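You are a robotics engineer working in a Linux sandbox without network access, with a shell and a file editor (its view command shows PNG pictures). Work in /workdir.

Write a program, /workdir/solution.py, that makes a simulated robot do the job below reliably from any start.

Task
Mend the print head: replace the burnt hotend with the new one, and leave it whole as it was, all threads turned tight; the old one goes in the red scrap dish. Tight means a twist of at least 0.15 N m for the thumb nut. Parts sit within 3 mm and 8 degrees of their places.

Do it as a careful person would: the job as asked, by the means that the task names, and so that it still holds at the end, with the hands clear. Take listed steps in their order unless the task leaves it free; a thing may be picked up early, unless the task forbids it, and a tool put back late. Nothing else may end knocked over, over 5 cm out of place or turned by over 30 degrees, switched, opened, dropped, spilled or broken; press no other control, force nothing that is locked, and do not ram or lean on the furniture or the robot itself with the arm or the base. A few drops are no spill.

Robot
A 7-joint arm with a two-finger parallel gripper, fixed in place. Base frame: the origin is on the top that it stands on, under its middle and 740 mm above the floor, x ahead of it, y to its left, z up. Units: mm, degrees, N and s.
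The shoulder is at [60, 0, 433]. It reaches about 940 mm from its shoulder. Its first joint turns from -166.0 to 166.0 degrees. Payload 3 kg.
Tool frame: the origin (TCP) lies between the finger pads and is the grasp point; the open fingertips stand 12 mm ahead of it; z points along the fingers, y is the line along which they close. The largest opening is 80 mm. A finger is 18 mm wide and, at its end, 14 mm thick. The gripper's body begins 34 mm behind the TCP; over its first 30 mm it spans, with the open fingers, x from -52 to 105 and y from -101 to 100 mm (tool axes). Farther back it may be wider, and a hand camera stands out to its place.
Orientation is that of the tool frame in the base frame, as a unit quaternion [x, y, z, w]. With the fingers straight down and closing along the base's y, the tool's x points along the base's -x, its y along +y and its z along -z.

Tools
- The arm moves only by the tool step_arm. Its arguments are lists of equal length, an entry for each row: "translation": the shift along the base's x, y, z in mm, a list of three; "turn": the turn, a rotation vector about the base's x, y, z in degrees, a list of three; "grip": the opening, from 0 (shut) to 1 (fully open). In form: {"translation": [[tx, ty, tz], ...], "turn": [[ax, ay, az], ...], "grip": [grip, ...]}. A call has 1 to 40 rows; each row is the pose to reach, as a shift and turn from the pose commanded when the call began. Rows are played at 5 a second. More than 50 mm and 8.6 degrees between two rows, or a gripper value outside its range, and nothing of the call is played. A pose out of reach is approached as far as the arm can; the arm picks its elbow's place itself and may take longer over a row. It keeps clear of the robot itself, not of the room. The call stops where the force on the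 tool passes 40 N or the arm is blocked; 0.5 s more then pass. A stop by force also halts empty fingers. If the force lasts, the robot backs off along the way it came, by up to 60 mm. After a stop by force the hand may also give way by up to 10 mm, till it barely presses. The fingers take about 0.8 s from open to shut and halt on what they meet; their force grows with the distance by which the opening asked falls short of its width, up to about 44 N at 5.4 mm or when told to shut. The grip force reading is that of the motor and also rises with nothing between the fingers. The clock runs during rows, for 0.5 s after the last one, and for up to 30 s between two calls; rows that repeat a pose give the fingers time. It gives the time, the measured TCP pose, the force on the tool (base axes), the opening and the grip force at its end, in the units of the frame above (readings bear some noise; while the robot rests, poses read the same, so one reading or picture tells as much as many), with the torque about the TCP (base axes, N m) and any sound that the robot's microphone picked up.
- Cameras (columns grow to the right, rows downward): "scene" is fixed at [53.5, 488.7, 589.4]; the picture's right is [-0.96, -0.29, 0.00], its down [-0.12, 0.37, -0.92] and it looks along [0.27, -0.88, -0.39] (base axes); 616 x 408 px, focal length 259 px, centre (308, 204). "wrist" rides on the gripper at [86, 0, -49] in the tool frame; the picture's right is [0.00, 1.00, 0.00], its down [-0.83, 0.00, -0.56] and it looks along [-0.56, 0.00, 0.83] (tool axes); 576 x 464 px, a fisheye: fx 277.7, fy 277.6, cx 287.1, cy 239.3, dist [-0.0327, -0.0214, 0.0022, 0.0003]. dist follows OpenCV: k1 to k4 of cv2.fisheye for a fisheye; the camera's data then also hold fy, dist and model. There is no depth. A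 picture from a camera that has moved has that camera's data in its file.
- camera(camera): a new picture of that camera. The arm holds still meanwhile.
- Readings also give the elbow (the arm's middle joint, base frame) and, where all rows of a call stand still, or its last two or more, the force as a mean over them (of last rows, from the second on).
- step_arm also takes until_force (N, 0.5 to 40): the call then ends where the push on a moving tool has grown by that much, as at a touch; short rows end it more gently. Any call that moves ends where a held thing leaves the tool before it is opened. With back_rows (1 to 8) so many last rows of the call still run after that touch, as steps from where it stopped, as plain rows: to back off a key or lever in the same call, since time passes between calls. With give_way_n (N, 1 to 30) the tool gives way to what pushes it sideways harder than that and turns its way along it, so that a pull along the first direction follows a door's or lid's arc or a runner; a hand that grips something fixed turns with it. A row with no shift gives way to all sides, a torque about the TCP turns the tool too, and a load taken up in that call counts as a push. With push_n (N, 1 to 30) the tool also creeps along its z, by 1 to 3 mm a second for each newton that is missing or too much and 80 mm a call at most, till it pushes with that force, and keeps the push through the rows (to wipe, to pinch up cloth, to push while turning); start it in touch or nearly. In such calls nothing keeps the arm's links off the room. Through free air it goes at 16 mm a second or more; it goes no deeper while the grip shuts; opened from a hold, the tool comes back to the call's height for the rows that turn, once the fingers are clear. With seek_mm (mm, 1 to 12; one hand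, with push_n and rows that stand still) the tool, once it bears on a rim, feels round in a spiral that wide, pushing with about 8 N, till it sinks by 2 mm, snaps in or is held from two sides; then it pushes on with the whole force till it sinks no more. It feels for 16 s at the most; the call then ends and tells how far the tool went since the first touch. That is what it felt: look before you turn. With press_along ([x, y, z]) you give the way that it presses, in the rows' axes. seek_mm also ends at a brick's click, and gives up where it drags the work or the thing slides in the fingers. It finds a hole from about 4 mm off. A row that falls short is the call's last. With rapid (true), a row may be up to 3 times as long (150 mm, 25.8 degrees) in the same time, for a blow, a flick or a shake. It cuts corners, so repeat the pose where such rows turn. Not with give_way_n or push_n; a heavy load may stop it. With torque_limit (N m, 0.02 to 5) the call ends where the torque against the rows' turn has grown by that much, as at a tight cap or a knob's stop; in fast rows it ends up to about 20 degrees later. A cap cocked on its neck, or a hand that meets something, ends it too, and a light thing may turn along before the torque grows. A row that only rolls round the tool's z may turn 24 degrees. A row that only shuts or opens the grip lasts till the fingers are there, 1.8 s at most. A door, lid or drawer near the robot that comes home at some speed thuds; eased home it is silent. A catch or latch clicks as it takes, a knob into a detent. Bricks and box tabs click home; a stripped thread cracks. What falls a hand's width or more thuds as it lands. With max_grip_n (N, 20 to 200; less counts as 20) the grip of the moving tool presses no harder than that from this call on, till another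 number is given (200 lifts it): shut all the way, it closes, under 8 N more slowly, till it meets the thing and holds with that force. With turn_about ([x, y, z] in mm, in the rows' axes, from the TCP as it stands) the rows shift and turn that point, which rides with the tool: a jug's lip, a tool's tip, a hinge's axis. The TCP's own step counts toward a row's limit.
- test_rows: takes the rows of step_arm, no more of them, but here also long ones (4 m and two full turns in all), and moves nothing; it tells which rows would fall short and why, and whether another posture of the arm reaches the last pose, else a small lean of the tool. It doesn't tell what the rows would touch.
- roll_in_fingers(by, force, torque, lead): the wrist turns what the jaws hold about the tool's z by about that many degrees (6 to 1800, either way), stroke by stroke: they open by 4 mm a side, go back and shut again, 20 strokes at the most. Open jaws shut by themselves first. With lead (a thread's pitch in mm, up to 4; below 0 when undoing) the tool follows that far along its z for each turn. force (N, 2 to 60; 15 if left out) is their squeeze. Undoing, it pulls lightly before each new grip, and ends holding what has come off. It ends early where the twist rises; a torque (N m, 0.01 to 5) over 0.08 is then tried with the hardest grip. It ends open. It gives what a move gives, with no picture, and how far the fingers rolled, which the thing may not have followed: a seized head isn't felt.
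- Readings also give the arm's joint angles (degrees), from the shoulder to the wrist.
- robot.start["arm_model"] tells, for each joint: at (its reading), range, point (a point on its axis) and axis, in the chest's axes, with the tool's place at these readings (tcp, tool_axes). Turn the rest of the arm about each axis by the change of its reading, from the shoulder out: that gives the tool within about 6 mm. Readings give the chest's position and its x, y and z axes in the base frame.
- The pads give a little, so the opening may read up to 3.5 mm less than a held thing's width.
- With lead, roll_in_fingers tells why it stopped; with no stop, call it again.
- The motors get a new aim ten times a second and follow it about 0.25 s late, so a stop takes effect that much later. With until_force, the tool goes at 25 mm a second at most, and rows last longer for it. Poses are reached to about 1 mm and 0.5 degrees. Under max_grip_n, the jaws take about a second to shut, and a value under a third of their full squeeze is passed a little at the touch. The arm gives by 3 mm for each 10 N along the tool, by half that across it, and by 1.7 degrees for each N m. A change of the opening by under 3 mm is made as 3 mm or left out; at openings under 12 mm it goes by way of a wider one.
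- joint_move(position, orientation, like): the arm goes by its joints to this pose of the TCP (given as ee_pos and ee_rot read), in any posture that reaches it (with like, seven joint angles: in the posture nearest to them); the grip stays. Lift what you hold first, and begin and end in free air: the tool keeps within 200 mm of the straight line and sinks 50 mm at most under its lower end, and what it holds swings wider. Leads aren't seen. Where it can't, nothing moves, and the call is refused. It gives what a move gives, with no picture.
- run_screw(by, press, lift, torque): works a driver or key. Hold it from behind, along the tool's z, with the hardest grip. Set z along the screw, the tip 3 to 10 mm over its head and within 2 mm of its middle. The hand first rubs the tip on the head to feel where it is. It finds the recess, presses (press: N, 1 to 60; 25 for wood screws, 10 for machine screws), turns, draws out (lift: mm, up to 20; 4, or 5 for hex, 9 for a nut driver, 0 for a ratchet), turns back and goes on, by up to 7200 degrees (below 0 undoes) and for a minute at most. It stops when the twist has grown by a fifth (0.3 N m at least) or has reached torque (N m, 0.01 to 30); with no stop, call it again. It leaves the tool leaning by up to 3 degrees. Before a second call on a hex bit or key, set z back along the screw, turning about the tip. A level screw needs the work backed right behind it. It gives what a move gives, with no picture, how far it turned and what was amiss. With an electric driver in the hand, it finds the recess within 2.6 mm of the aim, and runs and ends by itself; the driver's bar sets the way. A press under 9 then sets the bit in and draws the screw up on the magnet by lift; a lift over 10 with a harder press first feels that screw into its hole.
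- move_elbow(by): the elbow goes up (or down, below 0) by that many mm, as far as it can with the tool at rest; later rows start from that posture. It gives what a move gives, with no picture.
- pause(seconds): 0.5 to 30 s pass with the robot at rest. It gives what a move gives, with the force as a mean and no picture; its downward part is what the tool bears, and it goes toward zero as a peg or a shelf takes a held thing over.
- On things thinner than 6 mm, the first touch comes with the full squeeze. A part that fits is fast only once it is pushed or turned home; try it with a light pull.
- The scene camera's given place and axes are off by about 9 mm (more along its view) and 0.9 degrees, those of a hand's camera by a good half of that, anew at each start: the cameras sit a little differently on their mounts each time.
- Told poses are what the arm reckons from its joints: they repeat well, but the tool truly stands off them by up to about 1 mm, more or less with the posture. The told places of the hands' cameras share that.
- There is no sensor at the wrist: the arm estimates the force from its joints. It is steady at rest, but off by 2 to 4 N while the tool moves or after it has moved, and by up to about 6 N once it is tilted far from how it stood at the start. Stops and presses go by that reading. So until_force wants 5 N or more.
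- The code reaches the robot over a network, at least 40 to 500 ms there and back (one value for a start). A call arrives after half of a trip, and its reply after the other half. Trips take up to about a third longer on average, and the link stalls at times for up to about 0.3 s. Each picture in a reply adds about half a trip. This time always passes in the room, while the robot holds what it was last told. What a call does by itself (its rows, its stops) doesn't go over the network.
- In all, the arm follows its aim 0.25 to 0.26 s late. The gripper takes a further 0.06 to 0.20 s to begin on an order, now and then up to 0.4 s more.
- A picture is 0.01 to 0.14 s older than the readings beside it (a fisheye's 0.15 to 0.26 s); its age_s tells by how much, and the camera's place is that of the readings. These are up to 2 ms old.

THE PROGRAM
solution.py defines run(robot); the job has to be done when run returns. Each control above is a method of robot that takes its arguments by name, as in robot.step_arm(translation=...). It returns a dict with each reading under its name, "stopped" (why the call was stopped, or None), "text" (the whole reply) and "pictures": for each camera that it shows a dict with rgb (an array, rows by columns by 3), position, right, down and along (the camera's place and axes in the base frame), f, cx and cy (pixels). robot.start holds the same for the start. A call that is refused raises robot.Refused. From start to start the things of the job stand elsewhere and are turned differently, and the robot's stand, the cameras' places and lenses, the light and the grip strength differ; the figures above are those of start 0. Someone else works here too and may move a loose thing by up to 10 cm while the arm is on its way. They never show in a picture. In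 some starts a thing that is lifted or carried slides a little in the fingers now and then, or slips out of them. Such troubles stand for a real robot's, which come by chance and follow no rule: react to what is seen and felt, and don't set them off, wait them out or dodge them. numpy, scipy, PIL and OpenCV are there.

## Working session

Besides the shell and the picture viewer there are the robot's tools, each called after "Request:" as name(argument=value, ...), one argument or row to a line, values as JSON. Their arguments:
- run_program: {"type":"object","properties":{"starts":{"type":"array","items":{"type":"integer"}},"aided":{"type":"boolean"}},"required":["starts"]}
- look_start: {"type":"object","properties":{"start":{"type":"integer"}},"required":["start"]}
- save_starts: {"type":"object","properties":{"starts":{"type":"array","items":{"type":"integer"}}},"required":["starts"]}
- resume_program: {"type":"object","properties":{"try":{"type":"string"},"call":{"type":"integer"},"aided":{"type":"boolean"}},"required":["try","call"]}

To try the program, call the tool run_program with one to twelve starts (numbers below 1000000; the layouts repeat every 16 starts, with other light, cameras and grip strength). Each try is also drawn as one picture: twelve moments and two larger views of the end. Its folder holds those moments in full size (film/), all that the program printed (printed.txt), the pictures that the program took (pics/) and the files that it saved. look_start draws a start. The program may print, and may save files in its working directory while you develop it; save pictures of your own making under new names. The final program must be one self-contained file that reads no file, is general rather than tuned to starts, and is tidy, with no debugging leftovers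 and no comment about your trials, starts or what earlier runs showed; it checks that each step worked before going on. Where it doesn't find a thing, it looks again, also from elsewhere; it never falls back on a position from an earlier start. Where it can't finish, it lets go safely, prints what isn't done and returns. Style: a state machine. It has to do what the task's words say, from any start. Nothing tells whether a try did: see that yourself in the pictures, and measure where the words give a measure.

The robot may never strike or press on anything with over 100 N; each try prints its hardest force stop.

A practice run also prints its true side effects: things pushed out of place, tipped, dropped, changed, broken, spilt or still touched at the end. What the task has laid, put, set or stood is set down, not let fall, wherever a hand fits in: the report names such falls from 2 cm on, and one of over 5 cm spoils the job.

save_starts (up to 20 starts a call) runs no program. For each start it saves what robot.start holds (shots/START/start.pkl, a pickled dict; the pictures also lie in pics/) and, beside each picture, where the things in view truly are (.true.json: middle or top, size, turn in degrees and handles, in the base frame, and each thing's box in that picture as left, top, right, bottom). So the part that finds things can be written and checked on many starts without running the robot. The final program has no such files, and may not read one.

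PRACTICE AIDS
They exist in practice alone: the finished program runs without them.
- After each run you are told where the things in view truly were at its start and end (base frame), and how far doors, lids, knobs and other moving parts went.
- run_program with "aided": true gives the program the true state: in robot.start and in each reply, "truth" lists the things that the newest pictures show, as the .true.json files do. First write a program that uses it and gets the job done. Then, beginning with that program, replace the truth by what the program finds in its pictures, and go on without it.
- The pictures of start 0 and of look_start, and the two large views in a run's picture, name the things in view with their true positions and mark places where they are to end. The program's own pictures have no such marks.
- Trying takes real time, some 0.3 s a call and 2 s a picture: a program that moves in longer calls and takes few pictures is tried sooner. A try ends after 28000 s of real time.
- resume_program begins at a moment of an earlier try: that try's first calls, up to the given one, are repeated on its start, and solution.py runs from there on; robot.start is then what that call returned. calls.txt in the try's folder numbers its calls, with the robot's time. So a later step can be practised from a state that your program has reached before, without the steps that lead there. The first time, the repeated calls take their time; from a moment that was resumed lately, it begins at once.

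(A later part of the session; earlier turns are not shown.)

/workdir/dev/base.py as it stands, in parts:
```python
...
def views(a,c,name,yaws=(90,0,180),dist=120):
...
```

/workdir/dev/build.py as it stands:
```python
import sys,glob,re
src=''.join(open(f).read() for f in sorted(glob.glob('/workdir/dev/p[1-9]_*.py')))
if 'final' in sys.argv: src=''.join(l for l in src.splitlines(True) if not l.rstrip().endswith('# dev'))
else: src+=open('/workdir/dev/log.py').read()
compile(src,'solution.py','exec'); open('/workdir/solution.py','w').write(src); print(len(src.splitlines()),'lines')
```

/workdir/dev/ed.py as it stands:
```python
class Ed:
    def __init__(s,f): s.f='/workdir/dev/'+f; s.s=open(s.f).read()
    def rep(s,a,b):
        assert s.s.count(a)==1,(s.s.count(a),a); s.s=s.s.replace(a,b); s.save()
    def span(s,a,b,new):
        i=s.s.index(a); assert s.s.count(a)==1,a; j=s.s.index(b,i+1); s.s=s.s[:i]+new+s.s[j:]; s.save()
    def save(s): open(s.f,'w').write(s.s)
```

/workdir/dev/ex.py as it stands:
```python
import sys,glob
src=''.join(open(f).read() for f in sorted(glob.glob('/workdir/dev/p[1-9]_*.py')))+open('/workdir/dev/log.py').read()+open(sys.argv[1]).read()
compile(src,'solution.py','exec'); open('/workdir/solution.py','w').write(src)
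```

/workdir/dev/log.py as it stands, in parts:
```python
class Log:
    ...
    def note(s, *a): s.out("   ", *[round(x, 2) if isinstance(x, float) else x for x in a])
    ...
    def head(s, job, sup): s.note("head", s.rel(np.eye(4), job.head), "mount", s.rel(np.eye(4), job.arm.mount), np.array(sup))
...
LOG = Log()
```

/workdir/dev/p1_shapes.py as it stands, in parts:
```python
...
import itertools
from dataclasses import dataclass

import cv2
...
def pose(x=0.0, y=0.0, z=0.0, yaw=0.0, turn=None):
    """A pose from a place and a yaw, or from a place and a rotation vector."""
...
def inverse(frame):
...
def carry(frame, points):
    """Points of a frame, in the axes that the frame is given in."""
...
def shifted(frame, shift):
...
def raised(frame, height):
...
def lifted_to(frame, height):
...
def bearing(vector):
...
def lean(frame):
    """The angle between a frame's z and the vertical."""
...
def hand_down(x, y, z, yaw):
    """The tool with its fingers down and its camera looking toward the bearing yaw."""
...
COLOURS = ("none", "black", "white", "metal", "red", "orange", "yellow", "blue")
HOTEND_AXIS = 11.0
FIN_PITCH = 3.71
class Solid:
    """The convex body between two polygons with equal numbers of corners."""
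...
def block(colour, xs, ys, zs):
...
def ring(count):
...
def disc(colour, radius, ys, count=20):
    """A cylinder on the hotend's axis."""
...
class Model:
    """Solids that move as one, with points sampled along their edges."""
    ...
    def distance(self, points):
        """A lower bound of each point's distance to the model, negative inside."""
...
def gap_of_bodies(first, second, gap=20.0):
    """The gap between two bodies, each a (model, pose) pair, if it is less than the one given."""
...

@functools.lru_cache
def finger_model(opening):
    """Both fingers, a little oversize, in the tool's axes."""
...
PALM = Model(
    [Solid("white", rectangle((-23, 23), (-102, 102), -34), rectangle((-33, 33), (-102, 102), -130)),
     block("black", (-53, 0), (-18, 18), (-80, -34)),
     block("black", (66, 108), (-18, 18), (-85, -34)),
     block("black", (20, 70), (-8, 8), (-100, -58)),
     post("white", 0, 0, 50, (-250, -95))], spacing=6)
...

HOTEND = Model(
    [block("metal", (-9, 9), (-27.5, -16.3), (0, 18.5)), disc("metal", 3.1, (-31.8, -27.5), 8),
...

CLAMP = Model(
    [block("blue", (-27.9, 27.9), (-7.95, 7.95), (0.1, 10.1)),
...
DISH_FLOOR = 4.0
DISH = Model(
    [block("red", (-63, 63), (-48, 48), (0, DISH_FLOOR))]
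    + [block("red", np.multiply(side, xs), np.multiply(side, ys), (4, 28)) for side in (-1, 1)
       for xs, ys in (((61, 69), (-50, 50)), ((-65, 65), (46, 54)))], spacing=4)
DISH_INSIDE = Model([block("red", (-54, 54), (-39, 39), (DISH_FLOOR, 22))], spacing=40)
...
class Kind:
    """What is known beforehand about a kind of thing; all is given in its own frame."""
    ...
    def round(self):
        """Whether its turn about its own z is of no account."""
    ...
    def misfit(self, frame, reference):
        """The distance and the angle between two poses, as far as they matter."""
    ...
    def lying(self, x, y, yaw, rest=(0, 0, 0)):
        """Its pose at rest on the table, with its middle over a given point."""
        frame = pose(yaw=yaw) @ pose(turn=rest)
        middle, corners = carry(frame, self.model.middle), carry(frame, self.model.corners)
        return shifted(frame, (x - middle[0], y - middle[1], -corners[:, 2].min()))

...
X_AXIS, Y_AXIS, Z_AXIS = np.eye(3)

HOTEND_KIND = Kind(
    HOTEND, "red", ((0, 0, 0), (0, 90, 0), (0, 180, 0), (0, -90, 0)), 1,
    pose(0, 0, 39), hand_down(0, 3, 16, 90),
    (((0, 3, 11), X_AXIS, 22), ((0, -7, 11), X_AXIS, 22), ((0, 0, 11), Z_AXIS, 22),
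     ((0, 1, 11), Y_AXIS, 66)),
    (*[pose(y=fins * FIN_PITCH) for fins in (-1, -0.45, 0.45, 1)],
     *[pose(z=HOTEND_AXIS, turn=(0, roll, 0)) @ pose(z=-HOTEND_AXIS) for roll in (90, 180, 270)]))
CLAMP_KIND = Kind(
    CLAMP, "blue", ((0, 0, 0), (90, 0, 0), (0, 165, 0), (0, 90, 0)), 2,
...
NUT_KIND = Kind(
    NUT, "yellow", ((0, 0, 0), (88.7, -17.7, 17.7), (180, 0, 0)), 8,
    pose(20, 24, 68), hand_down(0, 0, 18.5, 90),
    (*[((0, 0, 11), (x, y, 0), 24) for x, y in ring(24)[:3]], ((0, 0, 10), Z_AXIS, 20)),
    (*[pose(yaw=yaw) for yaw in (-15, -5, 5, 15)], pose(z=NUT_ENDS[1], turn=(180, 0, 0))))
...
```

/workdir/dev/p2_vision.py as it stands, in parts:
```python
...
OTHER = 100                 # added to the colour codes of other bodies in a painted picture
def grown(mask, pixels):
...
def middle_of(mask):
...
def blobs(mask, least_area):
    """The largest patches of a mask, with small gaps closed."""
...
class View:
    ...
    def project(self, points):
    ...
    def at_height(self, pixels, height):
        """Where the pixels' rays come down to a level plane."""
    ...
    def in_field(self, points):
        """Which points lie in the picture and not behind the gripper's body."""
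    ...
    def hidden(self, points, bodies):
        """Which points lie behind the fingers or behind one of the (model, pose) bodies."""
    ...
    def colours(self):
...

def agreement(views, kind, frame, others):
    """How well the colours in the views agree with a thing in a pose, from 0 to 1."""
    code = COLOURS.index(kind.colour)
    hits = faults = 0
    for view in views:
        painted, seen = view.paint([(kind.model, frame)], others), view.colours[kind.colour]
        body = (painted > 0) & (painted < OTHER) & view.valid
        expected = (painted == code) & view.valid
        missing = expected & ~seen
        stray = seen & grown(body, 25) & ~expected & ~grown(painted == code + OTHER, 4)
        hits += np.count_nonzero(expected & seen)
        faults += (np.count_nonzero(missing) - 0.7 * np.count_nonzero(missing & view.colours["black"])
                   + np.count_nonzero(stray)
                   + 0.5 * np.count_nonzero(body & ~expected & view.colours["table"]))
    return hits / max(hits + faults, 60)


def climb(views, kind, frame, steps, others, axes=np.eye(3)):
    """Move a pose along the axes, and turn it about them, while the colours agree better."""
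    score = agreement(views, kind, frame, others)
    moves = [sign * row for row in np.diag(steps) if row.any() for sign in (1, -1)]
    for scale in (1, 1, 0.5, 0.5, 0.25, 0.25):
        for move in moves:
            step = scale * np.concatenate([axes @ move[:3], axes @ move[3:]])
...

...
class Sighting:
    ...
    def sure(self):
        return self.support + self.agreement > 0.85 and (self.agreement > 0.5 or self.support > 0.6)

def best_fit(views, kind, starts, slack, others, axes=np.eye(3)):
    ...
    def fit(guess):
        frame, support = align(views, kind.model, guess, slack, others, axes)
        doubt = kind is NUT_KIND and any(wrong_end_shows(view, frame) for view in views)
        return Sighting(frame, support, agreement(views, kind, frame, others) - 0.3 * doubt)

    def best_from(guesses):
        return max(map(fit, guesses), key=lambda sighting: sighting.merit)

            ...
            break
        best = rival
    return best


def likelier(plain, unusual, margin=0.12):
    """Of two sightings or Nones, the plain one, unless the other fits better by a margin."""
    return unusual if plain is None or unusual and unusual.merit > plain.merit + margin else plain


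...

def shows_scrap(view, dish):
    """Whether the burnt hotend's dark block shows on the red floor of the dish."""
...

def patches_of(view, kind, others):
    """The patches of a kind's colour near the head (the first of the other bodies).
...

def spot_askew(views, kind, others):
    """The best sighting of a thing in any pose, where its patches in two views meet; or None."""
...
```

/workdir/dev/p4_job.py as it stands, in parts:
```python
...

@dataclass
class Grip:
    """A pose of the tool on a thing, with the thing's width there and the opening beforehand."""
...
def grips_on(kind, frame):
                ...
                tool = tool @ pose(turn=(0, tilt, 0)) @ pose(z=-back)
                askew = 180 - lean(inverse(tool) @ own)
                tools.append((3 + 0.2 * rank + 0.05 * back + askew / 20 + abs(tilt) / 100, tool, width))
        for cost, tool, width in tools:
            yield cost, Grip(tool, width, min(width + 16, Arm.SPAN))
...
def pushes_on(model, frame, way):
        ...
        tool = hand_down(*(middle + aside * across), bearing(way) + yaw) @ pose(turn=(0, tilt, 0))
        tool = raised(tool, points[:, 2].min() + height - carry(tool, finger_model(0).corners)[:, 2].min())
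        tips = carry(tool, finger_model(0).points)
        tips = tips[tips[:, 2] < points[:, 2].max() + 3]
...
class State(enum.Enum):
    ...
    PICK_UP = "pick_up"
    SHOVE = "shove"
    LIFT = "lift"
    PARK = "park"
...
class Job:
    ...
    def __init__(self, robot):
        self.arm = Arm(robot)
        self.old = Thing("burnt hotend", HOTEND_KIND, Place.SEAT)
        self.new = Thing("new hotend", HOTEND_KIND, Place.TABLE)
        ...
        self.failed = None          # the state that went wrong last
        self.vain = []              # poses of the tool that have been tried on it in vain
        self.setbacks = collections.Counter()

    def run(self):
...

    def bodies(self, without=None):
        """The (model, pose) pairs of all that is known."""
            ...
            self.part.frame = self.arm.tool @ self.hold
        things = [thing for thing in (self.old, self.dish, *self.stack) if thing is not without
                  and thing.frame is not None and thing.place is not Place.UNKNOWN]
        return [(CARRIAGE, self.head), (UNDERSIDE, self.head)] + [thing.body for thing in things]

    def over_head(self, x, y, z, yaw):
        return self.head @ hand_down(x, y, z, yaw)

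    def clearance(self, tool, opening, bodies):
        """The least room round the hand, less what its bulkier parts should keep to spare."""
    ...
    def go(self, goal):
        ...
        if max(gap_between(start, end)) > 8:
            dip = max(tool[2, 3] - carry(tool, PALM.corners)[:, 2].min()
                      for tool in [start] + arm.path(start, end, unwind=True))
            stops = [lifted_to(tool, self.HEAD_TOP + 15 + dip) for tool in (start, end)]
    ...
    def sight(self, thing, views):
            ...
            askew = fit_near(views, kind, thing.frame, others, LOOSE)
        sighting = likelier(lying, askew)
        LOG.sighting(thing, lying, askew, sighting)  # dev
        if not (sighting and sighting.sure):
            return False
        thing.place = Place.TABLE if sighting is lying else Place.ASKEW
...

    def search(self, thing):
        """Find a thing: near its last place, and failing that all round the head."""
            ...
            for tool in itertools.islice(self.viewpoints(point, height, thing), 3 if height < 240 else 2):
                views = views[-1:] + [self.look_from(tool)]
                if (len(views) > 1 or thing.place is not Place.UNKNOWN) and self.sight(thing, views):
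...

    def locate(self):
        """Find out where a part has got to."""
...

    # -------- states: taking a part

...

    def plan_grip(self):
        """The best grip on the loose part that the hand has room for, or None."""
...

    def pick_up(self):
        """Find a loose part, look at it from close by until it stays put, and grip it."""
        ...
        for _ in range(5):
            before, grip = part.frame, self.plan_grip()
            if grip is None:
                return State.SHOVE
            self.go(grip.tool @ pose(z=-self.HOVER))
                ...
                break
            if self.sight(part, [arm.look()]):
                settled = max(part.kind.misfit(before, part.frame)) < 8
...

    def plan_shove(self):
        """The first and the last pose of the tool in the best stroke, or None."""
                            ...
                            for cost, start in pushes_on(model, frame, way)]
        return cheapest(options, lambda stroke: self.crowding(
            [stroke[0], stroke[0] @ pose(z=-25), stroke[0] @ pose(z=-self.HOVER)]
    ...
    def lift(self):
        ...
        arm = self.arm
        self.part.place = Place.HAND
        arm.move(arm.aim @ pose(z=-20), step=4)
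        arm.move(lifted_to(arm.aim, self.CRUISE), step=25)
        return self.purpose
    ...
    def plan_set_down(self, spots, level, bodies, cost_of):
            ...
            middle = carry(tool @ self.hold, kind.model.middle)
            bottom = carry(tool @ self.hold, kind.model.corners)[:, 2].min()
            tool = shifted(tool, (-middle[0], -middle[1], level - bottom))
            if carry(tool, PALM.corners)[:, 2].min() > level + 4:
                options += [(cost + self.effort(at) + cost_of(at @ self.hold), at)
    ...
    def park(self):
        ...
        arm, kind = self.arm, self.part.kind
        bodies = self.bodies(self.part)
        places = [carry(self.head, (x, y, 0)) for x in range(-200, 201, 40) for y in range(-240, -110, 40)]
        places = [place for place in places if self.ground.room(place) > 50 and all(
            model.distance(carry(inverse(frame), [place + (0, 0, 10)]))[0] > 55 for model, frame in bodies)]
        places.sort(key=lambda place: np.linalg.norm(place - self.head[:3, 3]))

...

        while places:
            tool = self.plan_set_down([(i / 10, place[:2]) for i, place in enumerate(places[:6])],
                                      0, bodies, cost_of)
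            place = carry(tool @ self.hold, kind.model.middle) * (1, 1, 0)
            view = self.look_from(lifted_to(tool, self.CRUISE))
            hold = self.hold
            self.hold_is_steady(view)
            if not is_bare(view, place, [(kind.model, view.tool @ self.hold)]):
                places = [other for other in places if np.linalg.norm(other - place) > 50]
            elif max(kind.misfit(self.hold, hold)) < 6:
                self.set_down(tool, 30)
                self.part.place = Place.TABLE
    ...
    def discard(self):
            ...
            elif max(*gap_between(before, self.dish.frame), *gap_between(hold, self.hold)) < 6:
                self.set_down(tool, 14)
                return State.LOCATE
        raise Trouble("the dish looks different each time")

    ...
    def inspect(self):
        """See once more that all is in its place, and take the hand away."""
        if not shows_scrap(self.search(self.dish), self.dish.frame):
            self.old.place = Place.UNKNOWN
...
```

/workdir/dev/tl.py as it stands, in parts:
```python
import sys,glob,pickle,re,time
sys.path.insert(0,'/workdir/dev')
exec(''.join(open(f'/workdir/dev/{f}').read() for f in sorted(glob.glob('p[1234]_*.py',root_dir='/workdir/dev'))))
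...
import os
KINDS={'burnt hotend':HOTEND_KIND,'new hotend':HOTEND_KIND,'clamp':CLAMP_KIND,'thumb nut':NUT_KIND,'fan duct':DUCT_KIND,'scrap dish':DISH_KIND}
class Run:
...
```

```bash
cd /workdir/dev; mkdir -p bak; cp p*.py bak/; cat > /tmp/e.py <<'E'
import sys; sys.path.insert(0,'/workdir/dev')
from ed import Ed
e=Ed('p1_shapes.py')
e.rep("from dataclasses import dataclass\n","from dataclasses import dataclass, replace\n")
e.span("HOTEND = Model(","CLAMP = Model(",'''HEATER_Y = -21.9
HEATER = Model(     # the hotend's block, with the cartridge that runs across it
    [block("metal", (-9, 9), (-27.5, -16.3), (0, 18.5)),
     Solid("metal", *[[(x, y, z) for y, z in ring(12) * 2.7 + (HEATER_Y, 4.6)] for x in (-9.5, 9.5)],
           round_side=True)], spacing=1.0)
BARREL = Model(     # the rest of it, which is round
    [disc("metal", 3.1, (-31.8, -27.5), 8), disc("metal", 2, (-16.3, -13), 8),
     disc("red", 5, (-13, 16), 10), disc("red", 8, (16, 20.1)), disc("red", 6.1, (20.1, 26.1)),
     disc("red", 8, (26.1, 30.1)), disc("black", 4, (30.1, 34.1), 12)]
    + [disc("red", 11, (-13.1 + FIN_PITCH * i, -11.5 + FIN_PITCH * i)) for i in range(8)])
HOTEND = Model(HEATER.solids + BARREL.solids)

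''')
e.span("HOTEND_KIND = Kind(","CLAMP_KIND = Kind(",'''HOTEND_KIND = Kind(
    HOTEND, "red", ((0, 0, 0), (0, 90, 0), (0, 180, 0), (0, -90, 0)), 1,
    pose(0, 0, 39), hand_down(0, 3, 16, 90),
    (((0, 3, 11), X_AXIS, 22), ((0, -7, 11), X_AXIS, 22), ((0, 1, 11), Y_AXIS, 66),
     *[((0, 0, 11), (x, 0, z), 22) for x, z in ring(12)[1:6]]),
    tuple(pose(y=fins * FIN_PITCH) for fins in (-1, -0.45, 0.45, 1)))
BURNT_KIND = replace(HOTEND_KIND, rests=((0, 0, 0),))   # it may lie in the dish any side up
''')
e=Ed('p2_vision.py')
e.span("def agreement(","def climb(",'''def agreement(views, kind, frame, others):
    """How well the colours in the views agree with a thing in a pose, from 0 to 1.

    In front of another body of its colour, they tell neither for it nor against it.
    """
    code = COLOURS.index(kind.colour)
    alike = [body for body in others if any(solid.code == code for solid in body[0].solids)]
    hits = faults = 0
    for view in views:
        painted, seen = view.paint([(kind.model, frame)], others), view.colours[kind.colour]
        body = (painted > 0) & (painted < OTHER) & view.valid
        expected = (painted == code) & view.valid
        missing = expected & ~seen
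        stray = seen & grown(body, 25) & ~expected & ~grown(painted == code + OTHER, 4)
        moot = 0.45 * np.count_nonzero(expected & seen & (view.paint(alike) == code)) if alike else 0
        hits += np.count_nonzero(expected & seen) - moot
        faults += (np.count_nonzero(missing) - 0.7 * np.count_nonzero(missing & view.colours["black"])
                   + np.count_nonzero(stray) + moot
                   + 0.5 * np.count_nonzero(body & ~expected & view.colours["table"]))
    return hits / max(hits + faults, 60)


''')
e.rep('''@dataclass
class Sighting:''','''def heater_lights(views, hotend, others):
    """How light a hotend's block is, in each view that shows it."""
    points = carry(hotend, list(itertools.product(range(-4, 5, 2), HEATER_Y + np.array([-3, 0, 3]), (6, 9, 12))))
    for view in views:
        shown = points[view.in_field(points) & ~view.hidden(points, [(BARREL, hotend), *others])]
        if len(shown) > 10:
            yield np.median(view.sample(view.project(shown)[None])[..., 1])


def doubt(views, kind, frame, others):
    """How far the shading speaks against a thing: the nut's wrong end, or the other hotend."""
    if kind is NUT_KIND:
        return 0.3 * any(wrong_end_shows(view, frame) for view in views)
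    if kind.model is HOTEND:
        light = max(heater_lights(views, frame, others), default=45)
        return 0.6 * (light > 50 if kind is BURNT_KIND else light < 38)
    return 0.0


def rolled(hotend, roll):
    return hotend @ pose(z=HOTEND_AXIS, turn=(0, roll, 0)) @ pose(z=-HOTEND_AXIS)


def missed_roll(views, hotend, others):
    """How far a hotend's pose has to be rolled about its axis for the block's edges to fit."""
    def support(roll):
        frame = rolled(hotend, roll)
        matches = [match_edges(view, [(HEATER, frame)], [(BARREL, frame), *others], 3) for view in views]
        _, offsets, weights, _ = map(np.concatenate, zip(*matches))
        return np.sum(weights * np.exp(-(offsets / 1.4) ** 2)) / max(len(offsets), 20) + 0.06 * (roll == 0)

    return max(range(0, 360, 4), key=support)


@dataclass
class Sighting:''')
e.span('''        doubt = kind is NUT_KIND and any''','''    def best_from(''','''        return Sighting(frame, support,
                        agreement(views, kind, frame, others) - doubt(views, kind, frame, others))

''')
e.rep('''        best = rival
    return best
''','''        best = rival
    for _ in range(2 if kind is HOTEND_KIND and best.merit > 0.5 else 0):
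        roll = missed_roll(views, best.frame, others)
        if not roll:
            break
        best = fit(rolled(best.frame, roll))
    return best
''')
e.span("def shows_scrap(","def patches_of(",'''def has_left(view, body, others):
    """The share of a body's outline in which a view shows the table instead."""
    painted = view.paint([body], others)
    outline = (painted > 0) & (painted < OTHER) & view.valid
    return share(view.colours["table"], outline) if np.count_nonzero(outline) > 100 else 0.0


def blocks_in_dish(view, dish, burnt):
    """The patches on the dish's red floor that may be a hotend's block, a burnt or a new one."""
    floor = (view.paint([(DISH_INSIDE, dish)]) > 0) & view.valid
    scale = view.lens["f"] / np.linalg.norm(view.eye - dish[:3, 3])
    plain = ~view.colours["red"] & ~view.colours["orange"] & (view.colours["black"] == burnt)
    return blobs(floor & plain, 70 * scale ** 2)


''')
e.rep('''def spot_askew(''','''def spot_in_dish(views, kind, dish, others):
    """The best sighting of a hotend in the dish, red on red, or None; the last view leads."""
    places = [views[-1].at_height(middle_of(blob), DISH_FLOOR + HOTEND_AXIS)
              for blob in blocks_in_dish(views[-1], dish, kind is BURNT_KIND)[:2]]
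    starts = [pose(*place[:2], DISH_FLOOR, yaw) @ pose(y=-HEATER_Y)
              for place in places for yaw in range(0, 360, 8)]
    return best_fit(views, kind, starts, LOOSE, others) if starts else None


def spot_askew(''')
e=Ed('p4_job.py')
e.rep('Thing("burnt hotend", HOTEND_KIND','Thing("burnt hotend", BURNT_KIND')
E
python /tmp/e.py; sed -i "s/'burnt hotend':HOTEND_KIND/'burnt hotend':BURNT_KIND/" tl.py
cat > /tmp/a.py <<'E'
exec(open('/workdir/dev/tl.py').read())
ims=[]
for d in sorted(glob.glob('/workdir/runs/02[789]*')):
    r=Run(os.path.basename(d))
    ii=[i for i,e in enumerate(r.ev) if e['state']=='inspect' or e['state']=='locate' and e['part']=='burnt hotend'][:1]
    for i in ii:
        v=r.view(i); e=r.ev[i]; others=r.bodies(i,'burnt hotend'); dish=r.ev[i+1]['things']['scrap dish'][0]
        others=others[:2]+[(DISH,dish)]
        t=time.time(); s=spot_in_dish([v],BURNT_KIND,dish,others); n=spot_in_dish([v],HOTEND_KIND,dish,others)
        print(os.path.basename(d),i,e['state'],s and (rel(dish,s.frame),round(s.support,2),round(s.agreement,2),s.sure),n and (round(n.support,2),round(n.agreement,2),n.sure),round(time.time()-t,1))
        if s: ims.append(cv2.resize(overlay(v,[(HOTEND,s.frame)],half=60,s=4),(300,300),interpolation=cv2.INTER_AREA))
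save('a',grid(ims,5))
E
python /tmp/a.py && echo ok
```

```text
028_start10 15 locate (array([ -1.37,  -1.39,   2.16,   0.73,   1.01, -29.2 ]), np.float64(0.75), np.float64(0.51), np.True_) (np.float64(0.75), np.float64(0.51), np.True_) 4.8
028_start11 14 locate (array([-20.37,   0.76,   3.79,   0.52,   1.61, -74.09]), np.float64(0.68), np.float64(0.51), np.True_) None 2.3
028_start12 14 locate (array([-21.96,  -1.66,   3.06,   0.11,   0.65, -55.29]), np.float64(0.7), np.float64(0.55), np.True_) None 2.1
028_start13 14 locate (array([-20.65,  -0.63,   3.39,   0.24,  -1.68, -58.95]), np.float64(0.47), np.float64(0.51), np.True_) None 2.0
028_start15 16 locate (array([-21.37, -16.11,   3.46,  -0.46,   1.11, -40.91]), np.float64(0.67), np.float64(0.55), np.True_) None 1.9
028_start16 22 locate (array([ -30.94,    6.78,    3.33,    4.96,    4.56, -107.54]), np.float64(0.67), np.float64(0.55), np.True_) None 1.8
028_start4 15 locate (array([-17.11,  -0.43,   2.61,   0.8 ,   1.  , -12.24]), np.float64(0.74), np.float64(0.51), np.True_) None 1.7
028_start6 16 locate (array([  0.46,   0.63,   2.22,   1.41,   1.08, -32.01]), np.float64(0.7), np.float64(0.5), np.True_) (np.float64(0.7), np.float64(0.5), np.True_) 3.8
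029_start10 12 locate None None 0.1
029_start13 12 locate None None 0.1
029_start4 12 locate (array([-39.08, -25.09,   3.33,  -5.23,   3.86, 136.37]), np.float64(0.53), np.float64(0.49), np.False_) None 2.1
029_start6 12 locate None None 0.1
ok
```

View /workdir/view/a.png

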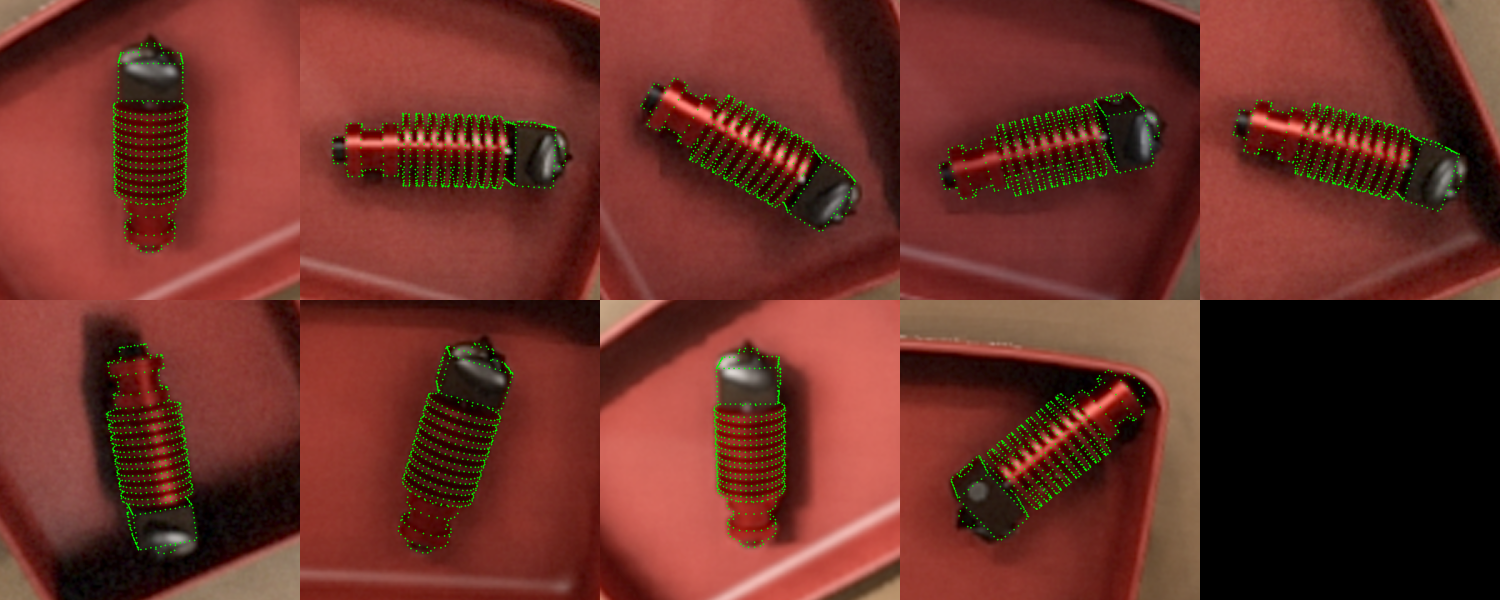

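```bash
cd /workdir/dev; cat > /tmp/a.py <<'E'
exec(open('/workdir/dev/tl.py').read())
G=np.array(list(itertools.product(range(-4, 5, 2), HEATER_Y + np.array([-3, 0, 3]), (6, 9, 12))),float)
def br(v,f,others):
    p=carry(f,G); p=p[v.in_field(p)&~v.hidden(p,[(BARREL,f)]+others)]
    if len(p)<10: return None
    s=v.sample(v.project(p)[None])[0]
    return np.percentile(s[:,1],[20,35,50]).round()
out={'new hotend':[], 'burnt hotend':[]}
for d in sorted(glob.glob('/workdir/runs/02[789]*')):
    r=Run(os.path.basename(d))
    for i,e in enumerate(r.ev[:-1]):
        n=r.ev[i+1]
        for name in out:
            v=None
            if name=='new hotend' and e['state'] in('pick_up',) and e['part']==name and n['part']==name and n['state']=='pick_up' and '029' not in d: f=n['things'][name][0]
            elif name=='new hotend' and e['state']=='verify' and e['part']==name: f=e['head']@HOTEND_KIND.seat
            elif name=='new hotend' and e['state']=='insert' and e['part']==name: f=e['tool']@e['hold']
            elif name=='burnt hotend' and e['state']=='pick_up' and e['part']==name and n['state']=='pick_up': f=n['things'][name][0]
            elif name=='burnt hotend' and e['state']=='discard' and e['hold'] is not None and n['state']!='discard': f=e['tool']@e['hold']
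            elif name=='burnt hotend' and e['state']=='locate' and e['part']==name and n['state']!='locate' and '028' in d:
                dish=n['things']['scrap dish'][0]; f=spot_in_dish([r.view(i)],BURNT_KIND,dish,r.bodies(i)[:2]+[(DISH,dish)]).frame
            else: continue
            v=r.view(i)
            b=br(v,f,[])
            if b is not None: out[name].append((b,os.path.basename(d),i,e['state']))
for k,l in out.items():
    l.sort(key=lambda t:t[0][1]*(1 if k[0]=='n' else -1)); print(k,len(l))
    for t in l[:8]: print('  ',*t)
E
python /tmp/a.py && echo ok
```

```text
new hotend 84
   [42. 43. 44.] 029_start6 49 verify
   [51. 54. 56.] 028_start4 21 insert
   [ 46.  55. 100.] 028_start15 23 pick_up
   [53. 55. 57.] 029_start4 18 insert
   [50. 58. 59.] 028_start16 25 insert
   [55. 58. 59.] 029_start4 71 insert
   [58. 59. 60.] 027_start3 19 insert
   [44. 59. 61.] 028_start16 29 insert
burnt hotend 31
   [20. 29. 37.] 029_start6 20 pick_up
   [22. 28. 41.] 028_start6 16 locate
   [16. 24. 49.] 028_start10 15 locate
   [13. 23. 25.] 029_start6 15 pick_up
   [12. 19. 27.] 027_start5 13 discard
   [16. 18. 26.] 027_start10 14 discard
   [15. 17. 23.] 027_start1 13 discard
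   [13. 17. 29.] 027_start9 13 discard
ok
```

```bash
cd /workdir/dev; cat > /tmp/a.py <<'E'
exec(open('/workdir/dev/tl.py').read())
c=[]
for d in sorted(glob.glob('/workdir/runs/02[789]*')):
    r=Run(os.path.basename(d))
    for i,e in enumerate(r.ev):
        if e['head'] is None or e['state']=='measure_head': continue
        eye=carry(inverse(e['head']),e['lens']['position']); dist=np.hypot(eye[0],eye[1]-13)
        if eye[2]/dist<1.05 and dist<260:
            v=r.view(i); P=carry(e['head'],[(x,y,10) for x in (-45,45) for y in (-42,68)])
            if v.in_field(P).all() and not v.hidden(P,[]).any(): c.append((bearing(eye-(0,13,0)),eye[2]/dist,dist,r,i))
ims=[]
for b in range(-180,180,45):
    k=[x for x in c if b<=x[0]<b+45]
    if not k: continue
    x=min(k,key=lambda x:x[1]+x[2]/500); print(np.round(x[:3],1),x[3].d,x[4]); v=x[3].view(x[4]); h=x[3].ev[x[4]]['head']
    ims.append(crop(v,carry(h,(0,13,15)),100,2,.5))
save('a',grid(ims,3))
E
python /tmp/a.py && echo ok
```

```text
[-137.9    0.9  196.4] /workdir/runs/028_start16 32
[-125.3    0.5  230.2] /workdir/runs/027_start8 16
[-84.4   0.6 195.4] /workdir/runs/028_start15 37
[-41.7   0.9 195.7] /workdir/runs/028_start4 14
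[  1.    0.9 237.6] /workdir/runs/027_start5 12
ok
```

View /workdir/view/a.png

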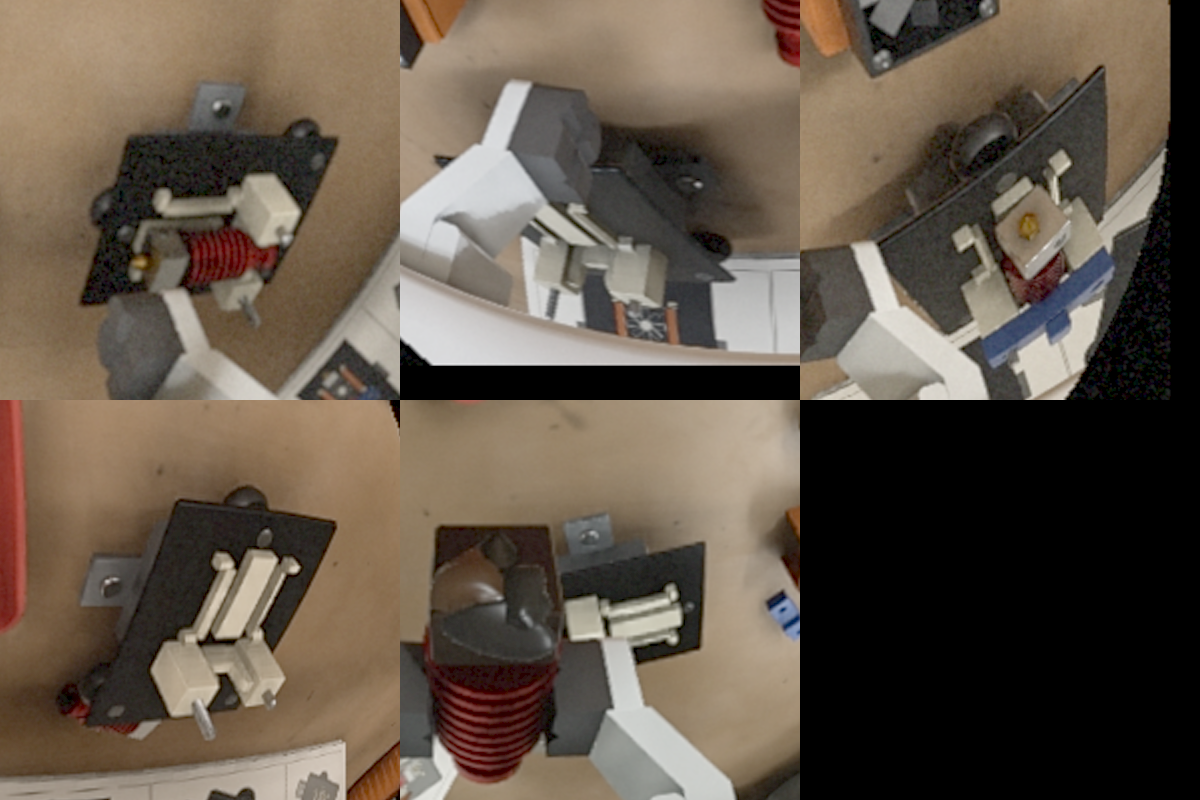

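```bash
cd /workdir/dev; cat > /tmp/e.py <<'E'
import sys; sys.path.insert(0,'/workdir/dev')
from ed import Ed
e=Ed('p2_vision.py')
e.span("def heater_lights(","def rolled(",'''def heater_lights(views, hotend, others):
    """How light the darker parts of a hotend's block are, in each view that shows it."""
    grid = itertools.product(range(-4, 5, 2), HEATER_Y + np.array([-3, 0, 3]), (6, 9, 12))
    points = carry(hotend, list(grid))
    for view in views:
        shown = points[view.in_field(points) & ~view.hidden(points, [(BARREL, hotend), *others])]
        if len(shown) > 10:
            yield np.percentile(view.sample(view.project(shown)[None])[..., 1], 20)


def doubt(views, kind, frame, others):
    """How far the shading speaks against a thing: the nut's wrong end, or the other hotend."""
    if kind is NUT_KIND:
        return 0.3 * any(wrong_end_shows(view, frame) for view in views)
    lights = list(heater_lights(views, frame, others)) if kind.model is HOTEND else []
    return 0.6 * (bool(lights) and (max(lights) < 32) != (kind is BURNT_KIND))


''')
e.rep("(self.agreement > 0.5 or self.support > 0.6)","(self.agreement > 0.45 or self.support > 0.6)")
e=Ed('p4_job.py')
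e.rep('''        self.vain = []              # poses of the tool that have been tried on it in vain
''','''        self.vain = []              # poses of the tool that have been tried on it in vain
        self.laid = False           # whether the burnt hotend has been set down in the dish
''')
e.span('''    def over_head(self''','''    def clearance(''','''    def loose_things(self):
        """The things that lie about, other than the part in work."""
        return [thing for thing in (self.dish, self.old, *self.stack)
                if thing is not self.part and thing.frame is not None
                and thing.place in (Place.TABLE, Place.ASKEW)]

    def over_head(self, x, y, z, yaw):
        return self.head @ hand_down(x, y, z, yaw)

''')
e.rep('''        sighting = likelier(lying, askew)
        LOG''','''        sighting = likelier(lying, askew)
        if kind.model is HOTEND and self.dish.frame is not None and not (sighting and sighting.sure):
            sighting = askew = spot_in_dish(views, kind, self.dish.frame, others)
        LOG''')
e.rep('''    def search(self, thing):''','''    def review(self, view, besides=None):
        """Look again for the loose things that seem to have moved, as a view shows them."""
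        for thing in self.loose_things():
            left = has_left(view, thing.body, self.bodies(thing))
            if thing is not besides and (left > 0.15 or patches_of(view, thing.kind, self.bodies())):
                if not self.sight(thing, [view]) and left > 0.5:
                    thing.place = Place.UNKNOWN
                LOG.note("reviewed", thing.name, left, thing.place.name)  # dev
        return view

    def search(self, thing):''')
e.rep("views = views[-1:] + [self.look_from(tool)]","views = views[-1:] + [self.review(self.look_from(tool), thing)]")
e.span('''    def locate(self):''','''    # -------- states: taking a part''','''    def scrap_is_in_dish(self):
        return bool(blocks_in_dish(self.search(self.dish), self.dish.frame, burnt=True))

    def locate(self):
        """Find out where a part has got to. One that has fallen into the dish is laid anew."""
        self.arm.open()
        if (self.part is self.old and (self.laid or self.setbacks[self.old] > self.PATIENCE / 2)
                and self.scrap_is_in_dish()):
            self.old.place = Place.DISH
        else:
            self.search(self.part)
        return State.CHOOSE

''')
e.span('''    def plan_grip(self):''','''    def pick_up(self):''','''    def plan_grip(self, part, bodies):
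        """The best grip on a loose part that the hand has room for among the bodies, or None."""
        return cheapest(
            [(cost + self.effort(grip.tool), grip) for cost, grip in grips_on(part.kind, part.frame)],
            lambda grip: self.crowding([grip.tool @ pose(z=-back) for back in (0, 20, self.HOVER)],
                                       grip.opening, bodies))

''')
e.rep('''            before, grip = part.frame, self.plan_grip()
            if grip is None:
                return State.SHOVE''','''            before, grip = part.frame, self.plan_grip(part, self.bodies(part))
            if grip is None:
                return State.MAKE_ROOM''')
e.rep("if self.sight(part, [arm.look()]):","if self.sight(part, [self.review(arm.look())]):")
e.rep('''    SHOVE = "shove"
''','''    MAKE_ROOM = "make_room"
    SHOVE = "shove"
''')
e.rep('''    def bodies(self, without=None):''','''    def bodies(self, *without):''')
e.rep('''if thing is not without
                  and thing.frame''','''if thing not in without
                  and thing.frame''')
e.span('''    def plan_shove(self):''','''        return cheapest(options, lambda stroke''','''    def make_room(self):
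        """Turn to a loose neighbour that is in the fingers' way, if moving that would help."""
        for other in self.loose_things():
            if (other is not self.dish and self.plan_grip(self.part, self.bodies(self.part, other))
                    and self.plan_grip(other, self.bodies(other))):
                self.part, self.purpose = other, State.PARK
                return State.PICK_UP
        return State.SHOVE

    def plan_shove(self):
        """The first and the last pose of the tool in the best stroke, or None."""
        model, frame, bodies = *self.part.body, self.bodies(self.part)

        def room(shift):
            moved = shifted(frame, shift + (0, 0, 3))
            return min(self.ground.gap(carry(moved, model.corners)),
                       *[gap_of_bodies((model, moved), body, 45) for body in bodies])

        def leeway(shift):
            middle = carry(frame, [model.middle]) + shift
            return min(self.ground.gap(middle), distance_to(middle, bodies))

        options, at_first, least = [], room(np.zeros(3)), min(leeway(0), 12) - 3
        for way in np.pad(ring(24), ((0, 0), (0, 1))) @ self.head[:3, :3].T:
            shifts = list(itertools.takewhile(lambda shift: leeway(shift) > least,
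                                              [length * way for length in range(20, 121, 10)]))
            merits = [(room(shift) - at_first) / 5 - i / 5 for i, shift in enumerate(shifts)]
            if merits and max(merits) > 0.5:
                stroke = shifts[np.argmax(merits)] + 5 * way
                options += [(cost - max(merits) + self.effort(start), (start, shifted(start, stroke)))
                            for cost, start in pushes_on(model, frame, way)]
''')
e.rep('''        self.part.place = Place.HAND
''','''        self.part.place = Place.HAND
        self.laid &= self.part is not self.old
''')
e.rep('''            bottom = carry(tool @ self.hold, kind.model.corners)[:, 2].min()
''','''            bottom = min(carry(tool @ self.hold, kind.model.corners)[:, 2].min(),
                         carry(tool, finger_model(round(opening)).corners)[:, 2].min() - 2.1)
''')
e.span('''        bodies = self.bodies(self.part)
        places = [carry(self.head''','''        places.sort(''','''        places = [carry(self.head, (x, y, 0)) for x in range(-200, 201, 50) for y in (-160, -200, -240)]
''')
e.rep('''        while places:
            tool = self.plan_set_down([(i / 10, place[:2]) for i, place in enumerate(places[:6])],
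                                      0, bodies, cost_of)
            place = carry(tool @ self.hold, kind.model.middle) * (1, 1, 0)
            view = self.look_from(lifted_to(tool, self.CRUISE))
            hold = self.hold
            self.hold_is_steady(view)
            if not is_bare(view, place, [(kind.model, view.tool @ self.hold)]):
                places = [other for other in places if np.linalg.norm(other - place) > 50]
            elif max(kind.misfit(self.hold, hold)) < 6:
''','''        for _ in range(8):
            bodies = self.bodies(self.part)
            free = [place[:2] for place in places
                    if self.ground.room(place) > 50 and distance_to([place + (0, 0, 10)], bodies) > 65]
            tool = self.plan_set_down([(i / 10, xy) for i, xy in enumerate(free[:6])], 0, bodies, cost_of)
            place = carry(tool @ self.hold, kind.model.middle) * (1, 1, 0)
            view = self.look_from(lifted_to(tool, self.CRUISE))
            hold = self.hold
            self.hold_is_steady(view)
            self.review(view)
            if not is_bare(view, place, [(kind.model, view.tool @ self.hold)]):
                places = [other for other in places if np.linalg.norm(other - place) > 55]
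            elif (max(kind.misfit(self.hold, hold)) < 6
                  and self.clearance(tool, arm.width + 12, self.bodies(self.part)) > 0):
''')
e.rep('''                self.set_down(tool, 14)
''','''                self.set_down(tool, 14)
                self.laid = True
''')
e.rep("if not shows_scrap(self.search(self.dish), self.dish.frame):","if not self.scrap_is_in_dish():")
e=Ed('p1_shapes.py')
e.rep('''@functools.lru_cache
def finger_model''','''def distance_to(points, bodies):
    """The least distance between some points and some bodies."""
    return min(model.distance(carry(inverse(frame), points)).min() for model, frame in bodies)


@functools.lru_cache
def finger_model''')
E
python /tmp/e.py; python build.py; cat t5.py
```

```text
1987 lines
from tl import *
name=sys.argv[1]; r=Run(name); i=[k for k,e in enumerate(r.ev) if e['state']=='pick_up' and e['part']=='thumb nut'][0]
j=job_at(r,i); h=j.head; j.hold=None
part={'nut':j.nut,'duct':j.duct,'clamp':j.clamp,'new':j.new}[sys.argv[2]]; j.part=part; k=part.kind
for t in j.stack[j.stack.index(part):]: t.place=Place.UNKNOWN
for t in j.stack[:j.stack.index(part)]: t.place=Place.SEAT; t.frame=h@t.kind.seat
rng=np.random.default_rng(0); t0=time.time(); n=0
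for y in range(150,-71,-20):
    row=''
    for x in range(-130,131,20):
        P=carry(h,(x,y,0)); f=k.lying(*P[:2],rng.uniform(0,360),k.rests[rng.integers(len(k.rests))]); part.frame=f
        B=j.bodies(part)
        if min(gap_of_bodies((k.model,f),b) for b in B)<0 or j.ground.gap(carry(f,k.model.corners))<0: row+="   #"; continue
        n+=1
        g=j.plan_grip(); s=None if g else j.plan_shove(); row+=f"{180-lean(g.tool):4.0f}" if g else "   X" if s is None else " s"+"%02d"%(round(bearing((s[1]-s[0])[:3,3]@h[:3,:3])%360/30) or 12)
    print(f'{y:4}',row,flush=True)
print((time.time()-t0)/n)
```

```bash
cd /workdir/dev; sed -i 's/g=j.plan_grip(); /g=j.plan_grip(part,B); /' t5.py; (timeout 550 python t5.py 028_start13 new > /tmp/o1 2>&1 & timeout 550 python t5.py 028_start13 clamp > /tmp/o2 2>&1; wait); cat /tmp/o1 /tmp/o2
```

```text
 150   14  14  21   X   #   #   X   #   X   #   #   #   #   #
 130    0  14   0 s12   X   X s12   X   X   X   X   X   X s02
 110   14  14  14   0   0  14 s06  14 s02   0 s02   X   X   #
  90   14  14  14   0   #  28 s06   #   X   #   X   #   #   #
  70   14  14   0   0   #   #   #   #   #   #   #   #   #   #
  50   14   0  14  21   #   #   #   #   #   #   #   #   #   #
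  30    0   0  14 s03   #   #   #   #   #   #   #   #   #   #
  10    7  21   0 s04   #   #   #   #   #   #   #   #   #   #
 -10    0  14  14 s09   #   #   #   #   #   # s09   0   #   #
 -30   14   0   7   #   #   #   #   #   #   #   7  14   #   #
 -50   14   7  14   #   #   #   #   #   #   #  14   7  14   0
 -70   14  14   0  14   0 s06   # s06  14   #   0   7   0   7
0.7694030356133121
 150  s11 s08 s07   7   7   X   #   X   #   #   #   X   #   #
 130    X s12   0 s06   X s12   X   X  21   X   X  14   X   X
 110    X   0   0 s02   0   0   0   7 s01   0   X s02  14   #
  90   21   0   7  28 s06   #   # s06  28   X   #   #   #   #
  70    0   0   0 s07   #   #   #   #   #   # s03   #   #   #
  50    0   0   0   #   #   #   #   #   #   #   #   #   #   #
  30    X   0   7   #   #   #   #   #   #   #   #   #   #   #
  10   28   0   0   #   #   #   #   #   #   #   #   X   #   #
 -10    7 s04 s09   #   #   #   #   #   #   #   #   #   #   #
 -30    0   0   0 s09   #   #   #   #   #   #   7   7 s10   #
 -50    0   0   0 s04   #   #   #   #   #   #   0   0   0   0
 -70    0   0   0   0  28 s06 s06  28   0   0   0  28   0   0
0.997099412812127
```

```bash
cd /workdir/dev; cat > /tmp/a.py <<'E'
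exec(open('/workdir/dev/tl.py').read())
name='028_start13'; r=Run(name); i=[k for k,e in enumerate(r.ev) if e['state']=='pick_up' and e['part']=='thumb nut'][0]
j=job_at(r,i); h=j.head; j.hold=None
print(rel(np.eye(4),h), rel(h,j.dish.frame))
for y in range(190,60,-20): print(y,[int(j.ground.gap(carry(h,[(x,y,0)]))) for x in range(-210,211,30)])
part=j.clamp; j.part=part; k=part.kind
for t in j.stack[j.stack.index(part):]: t.place=Place.UNKNOWN
for rest in k.rests:
    row=''
    for yaw in range(0,180,30):
        P=carry(h,(-130,30,0)); part.frame=k.lying(*P[:2],yaw,rest); g=j.plan_grip(part,j.bodies(part)); row+=f"{180-lean(g.tool):4.0f}" if g else '   X'
    print(rest,row)
E
python /tmp/a.py
```

```text
[250.41 596.24   0.    -0.    -0.    45.15] [163.52  53.4   -0.16   0.01   0.    29.39]
190 [36, 11, -2, -6, -8, -9, -13, -16, -18, -20, -24, -24, -27, -23, -15]
170 [47, 26, 17, 13, 10, 10, 6, 3, 0, 0, -4, -4, -7, -5, 4]
150 [61, 42, 36, 33, 30, 30, 26, 23, 20, 19, 15, 15, 12, 12, 23]
130 [77, 65, 54, 53, 50, 49, 46, 42, 39, 39, 35, 35, 32, 32, 42]
110 [95, 82, 77, 77, 74, 71, 70, 67, 62, 63, 55, 55, 51, 51, 65]
90 [112, 101, 97, 97, 94, 90, 89, 86, 83, 80, 79, 79, 75, 75, 80]
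70 [130, 121, 117, 116, 114, 110, 108, 106, 103, 100, 99, 98, 95, 95, 99]
(0, 0, 0)    0   0   0   0   X   7
(90, 0, 0)    0   0   0   0   0   0
(0, 165, 0)    0   0   0   0   X   7
(0, 90, 0)   35  35  35  28   0  49
```

```bash
cd /workdir/dev; cat > /tmp/e.py <<'E'
import sys; sys.path.insert(0,'/workdir/dev')
from ed import Ed
e=Ed('p4_job.py')
e.rep('''                askew = 180 - lean(inverse(tool) @ own)
                tools.append((3 + 0.2 * rank + 0.05 * back + askew / 20 + abs(tilt) / 100, tool, width))
''','''                tool = raised(tool, max(0, 2.1 - lowest(finger_model(width + 16), tool)))
                aside, _, depth = carry(inverse(tool) @ own, point)
                askew = 180 - lean(inverse(tool) @ own)
                if abs(aside) < 7 and depth < 9.5:
                    tools.append((3 + 0.1 * rank + 0.05 * depth + abs(aside) / 10 + askew / 20
                                  + abs(tilt) / 100, tool, width))
''')
e.rep("        tool = raised(tool, points[:, 2].min() + height - carry(tool, finger_model(0).corners)[:, 2].min())\n",
      "        tool = raised(tool, lowest(model, frame) + height - lowest(finger_model(0), tool))\n")
e.rep('''            dip = max(tool[2, 3] - carry(tool, PALM.corners)[:, 2].min()
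                      for tool in [start] + arm.path(start, end, unwind=True))''','''            dip = max(tool[2, 3] - lowest(PALM, tool) for tool in [start] + arm.path(start, end, unwind=True))''')
e.rep('''            bottom = min(carry(tool @ self.hold, kind.model.corners)[:, 2].min(),
                         carry(tool, finger_model(round(opening)).corners)[:, 2].min() - 2.1)
''','''            bottom = min(lowest(kind.model, tool @ self.hold), lowest(finger_model(round(opening)), tool) - 2.1)
''')
e.rep("if carry(tool, PALM.corners)[:, 2].min() > level + 4:","if lowest(PALM, tool) > level + 4:")
e.rep("body, 45) for body in bodies])","body, 70) for body in bodies], 70)")
e.rep("if merits and max(merits) > 0.5:","if merits:")
e.rep("range(20, 121, 10)]))","range(30, 151, 15)]))")
e.rep("/ 5 - i / 5 for i, shift","/ 5 - i / 4 for i, shift")
e=Ed('p1_shapes.py')
e.rep('''def distance_to(points''','''def lowest(model, frame):
    """The height of a body's lowest point."""
    return carry(frame, model.corners)[:, 2].min()


def distance_to(points''')
e.rep('''        middle, corners = carry(frame, self.model.middle), carry(frame, self.model.corners)
        return shifted(frame, (x - middle[0], y - middle[1], -corners[:, 2].min()))''','''        middle = carry(frame, self.model.middle)
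        return shifted(frame, (x - middle[0], y - middle[1], -lowest(self.model, frame)))''')
E
python /tmp/e.py; (timeout 570 python t5.py 028_start13 new > /tmp/o1 2>&1 & timeout 570 python t5.py 028_start13 clamp > /tmp/o2 2>&1; wait); cat /tmp/o1 /tmp/o2
```

```text
 150   21  14  21 s12   #   # s01   #   X   #   #   #   #   #
 130    0  21   0 s12 s12 s11 s01 s02 s05 s05 s05 s01 s01 s01
 110   28  28  21   0   0  14 s06  14 s05   0 s02 s01 s01   #
  90   35  21  21   0   #  28 s06   # s12   # s12   #   #   #
  70   35  35   0   0   #   #   #   #   #   #   #   #   #   #
  50   21   0  35  21   #   #   #   #   #   #   #   #   #   #
  30    0   0  21 s09   #   #   #   #   #   #   #   #   #   #
  10    7  21   0 s09   #   #   #   #   #   #   #   #   #   #
 -10    0  35  21 s09   #   #   #   #   #   # s09   0   #   #
 -30   21   0  42   #   #   #   #   #   #   #   7  14   #   #
 -50   28   7  21   #   #   #   #   #   #   #  14   7  14   0
 -70   28  28   0  21   0 s06   # s07  35   #   0   7   0   7
1.1553132588835968
 150  s06 s08 s07   7   7 s01   #   X   #   #   #   X   #   #
 130    0 s06   0 s07 s11 s11 s01 s01  21 s05 s01  14 s01 s01
 110  s06   0   0   0   0   0   0   7 s01   0 s01 s02  14   #
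  90   21  28   7  28 s07   #   # s06  28 s07   #   #   #   #
  70   28  21   0   7   #   #   #   #   #   # s03   #   #   #
  50   35  21   0   #   #   #   #   #   #   #   #   #   #   #
  30    0   0   7   #   #   #   #   #   #   #   #   #   #   #
  10   28  35   0   #   #   #   #   #   #   #   # s04   #   #
 -10    0 s04  42   #   #   #   #   #   #   #   #   #   #   #
 -30   35   0   0   7   #   #   #   #   #   #   7  42 s10   #
 -50   28  21   0   0   #   #   #   #   #   #   0   0   7   7
 -70   35  21   0   0  28 s06 s06  28   0   0   0  28   0   0
1.139765077167087
```

```bash
cd /workdir/dev; sed -i 's/DROPS = .*/DROPS = {"burnt hotend": 1, "new hotend": 1, "clamp": 1, "thumb nut": 2, "fan duct": 2}/' h1.py; python ex.py h1.py
```

```text
(no output)
```

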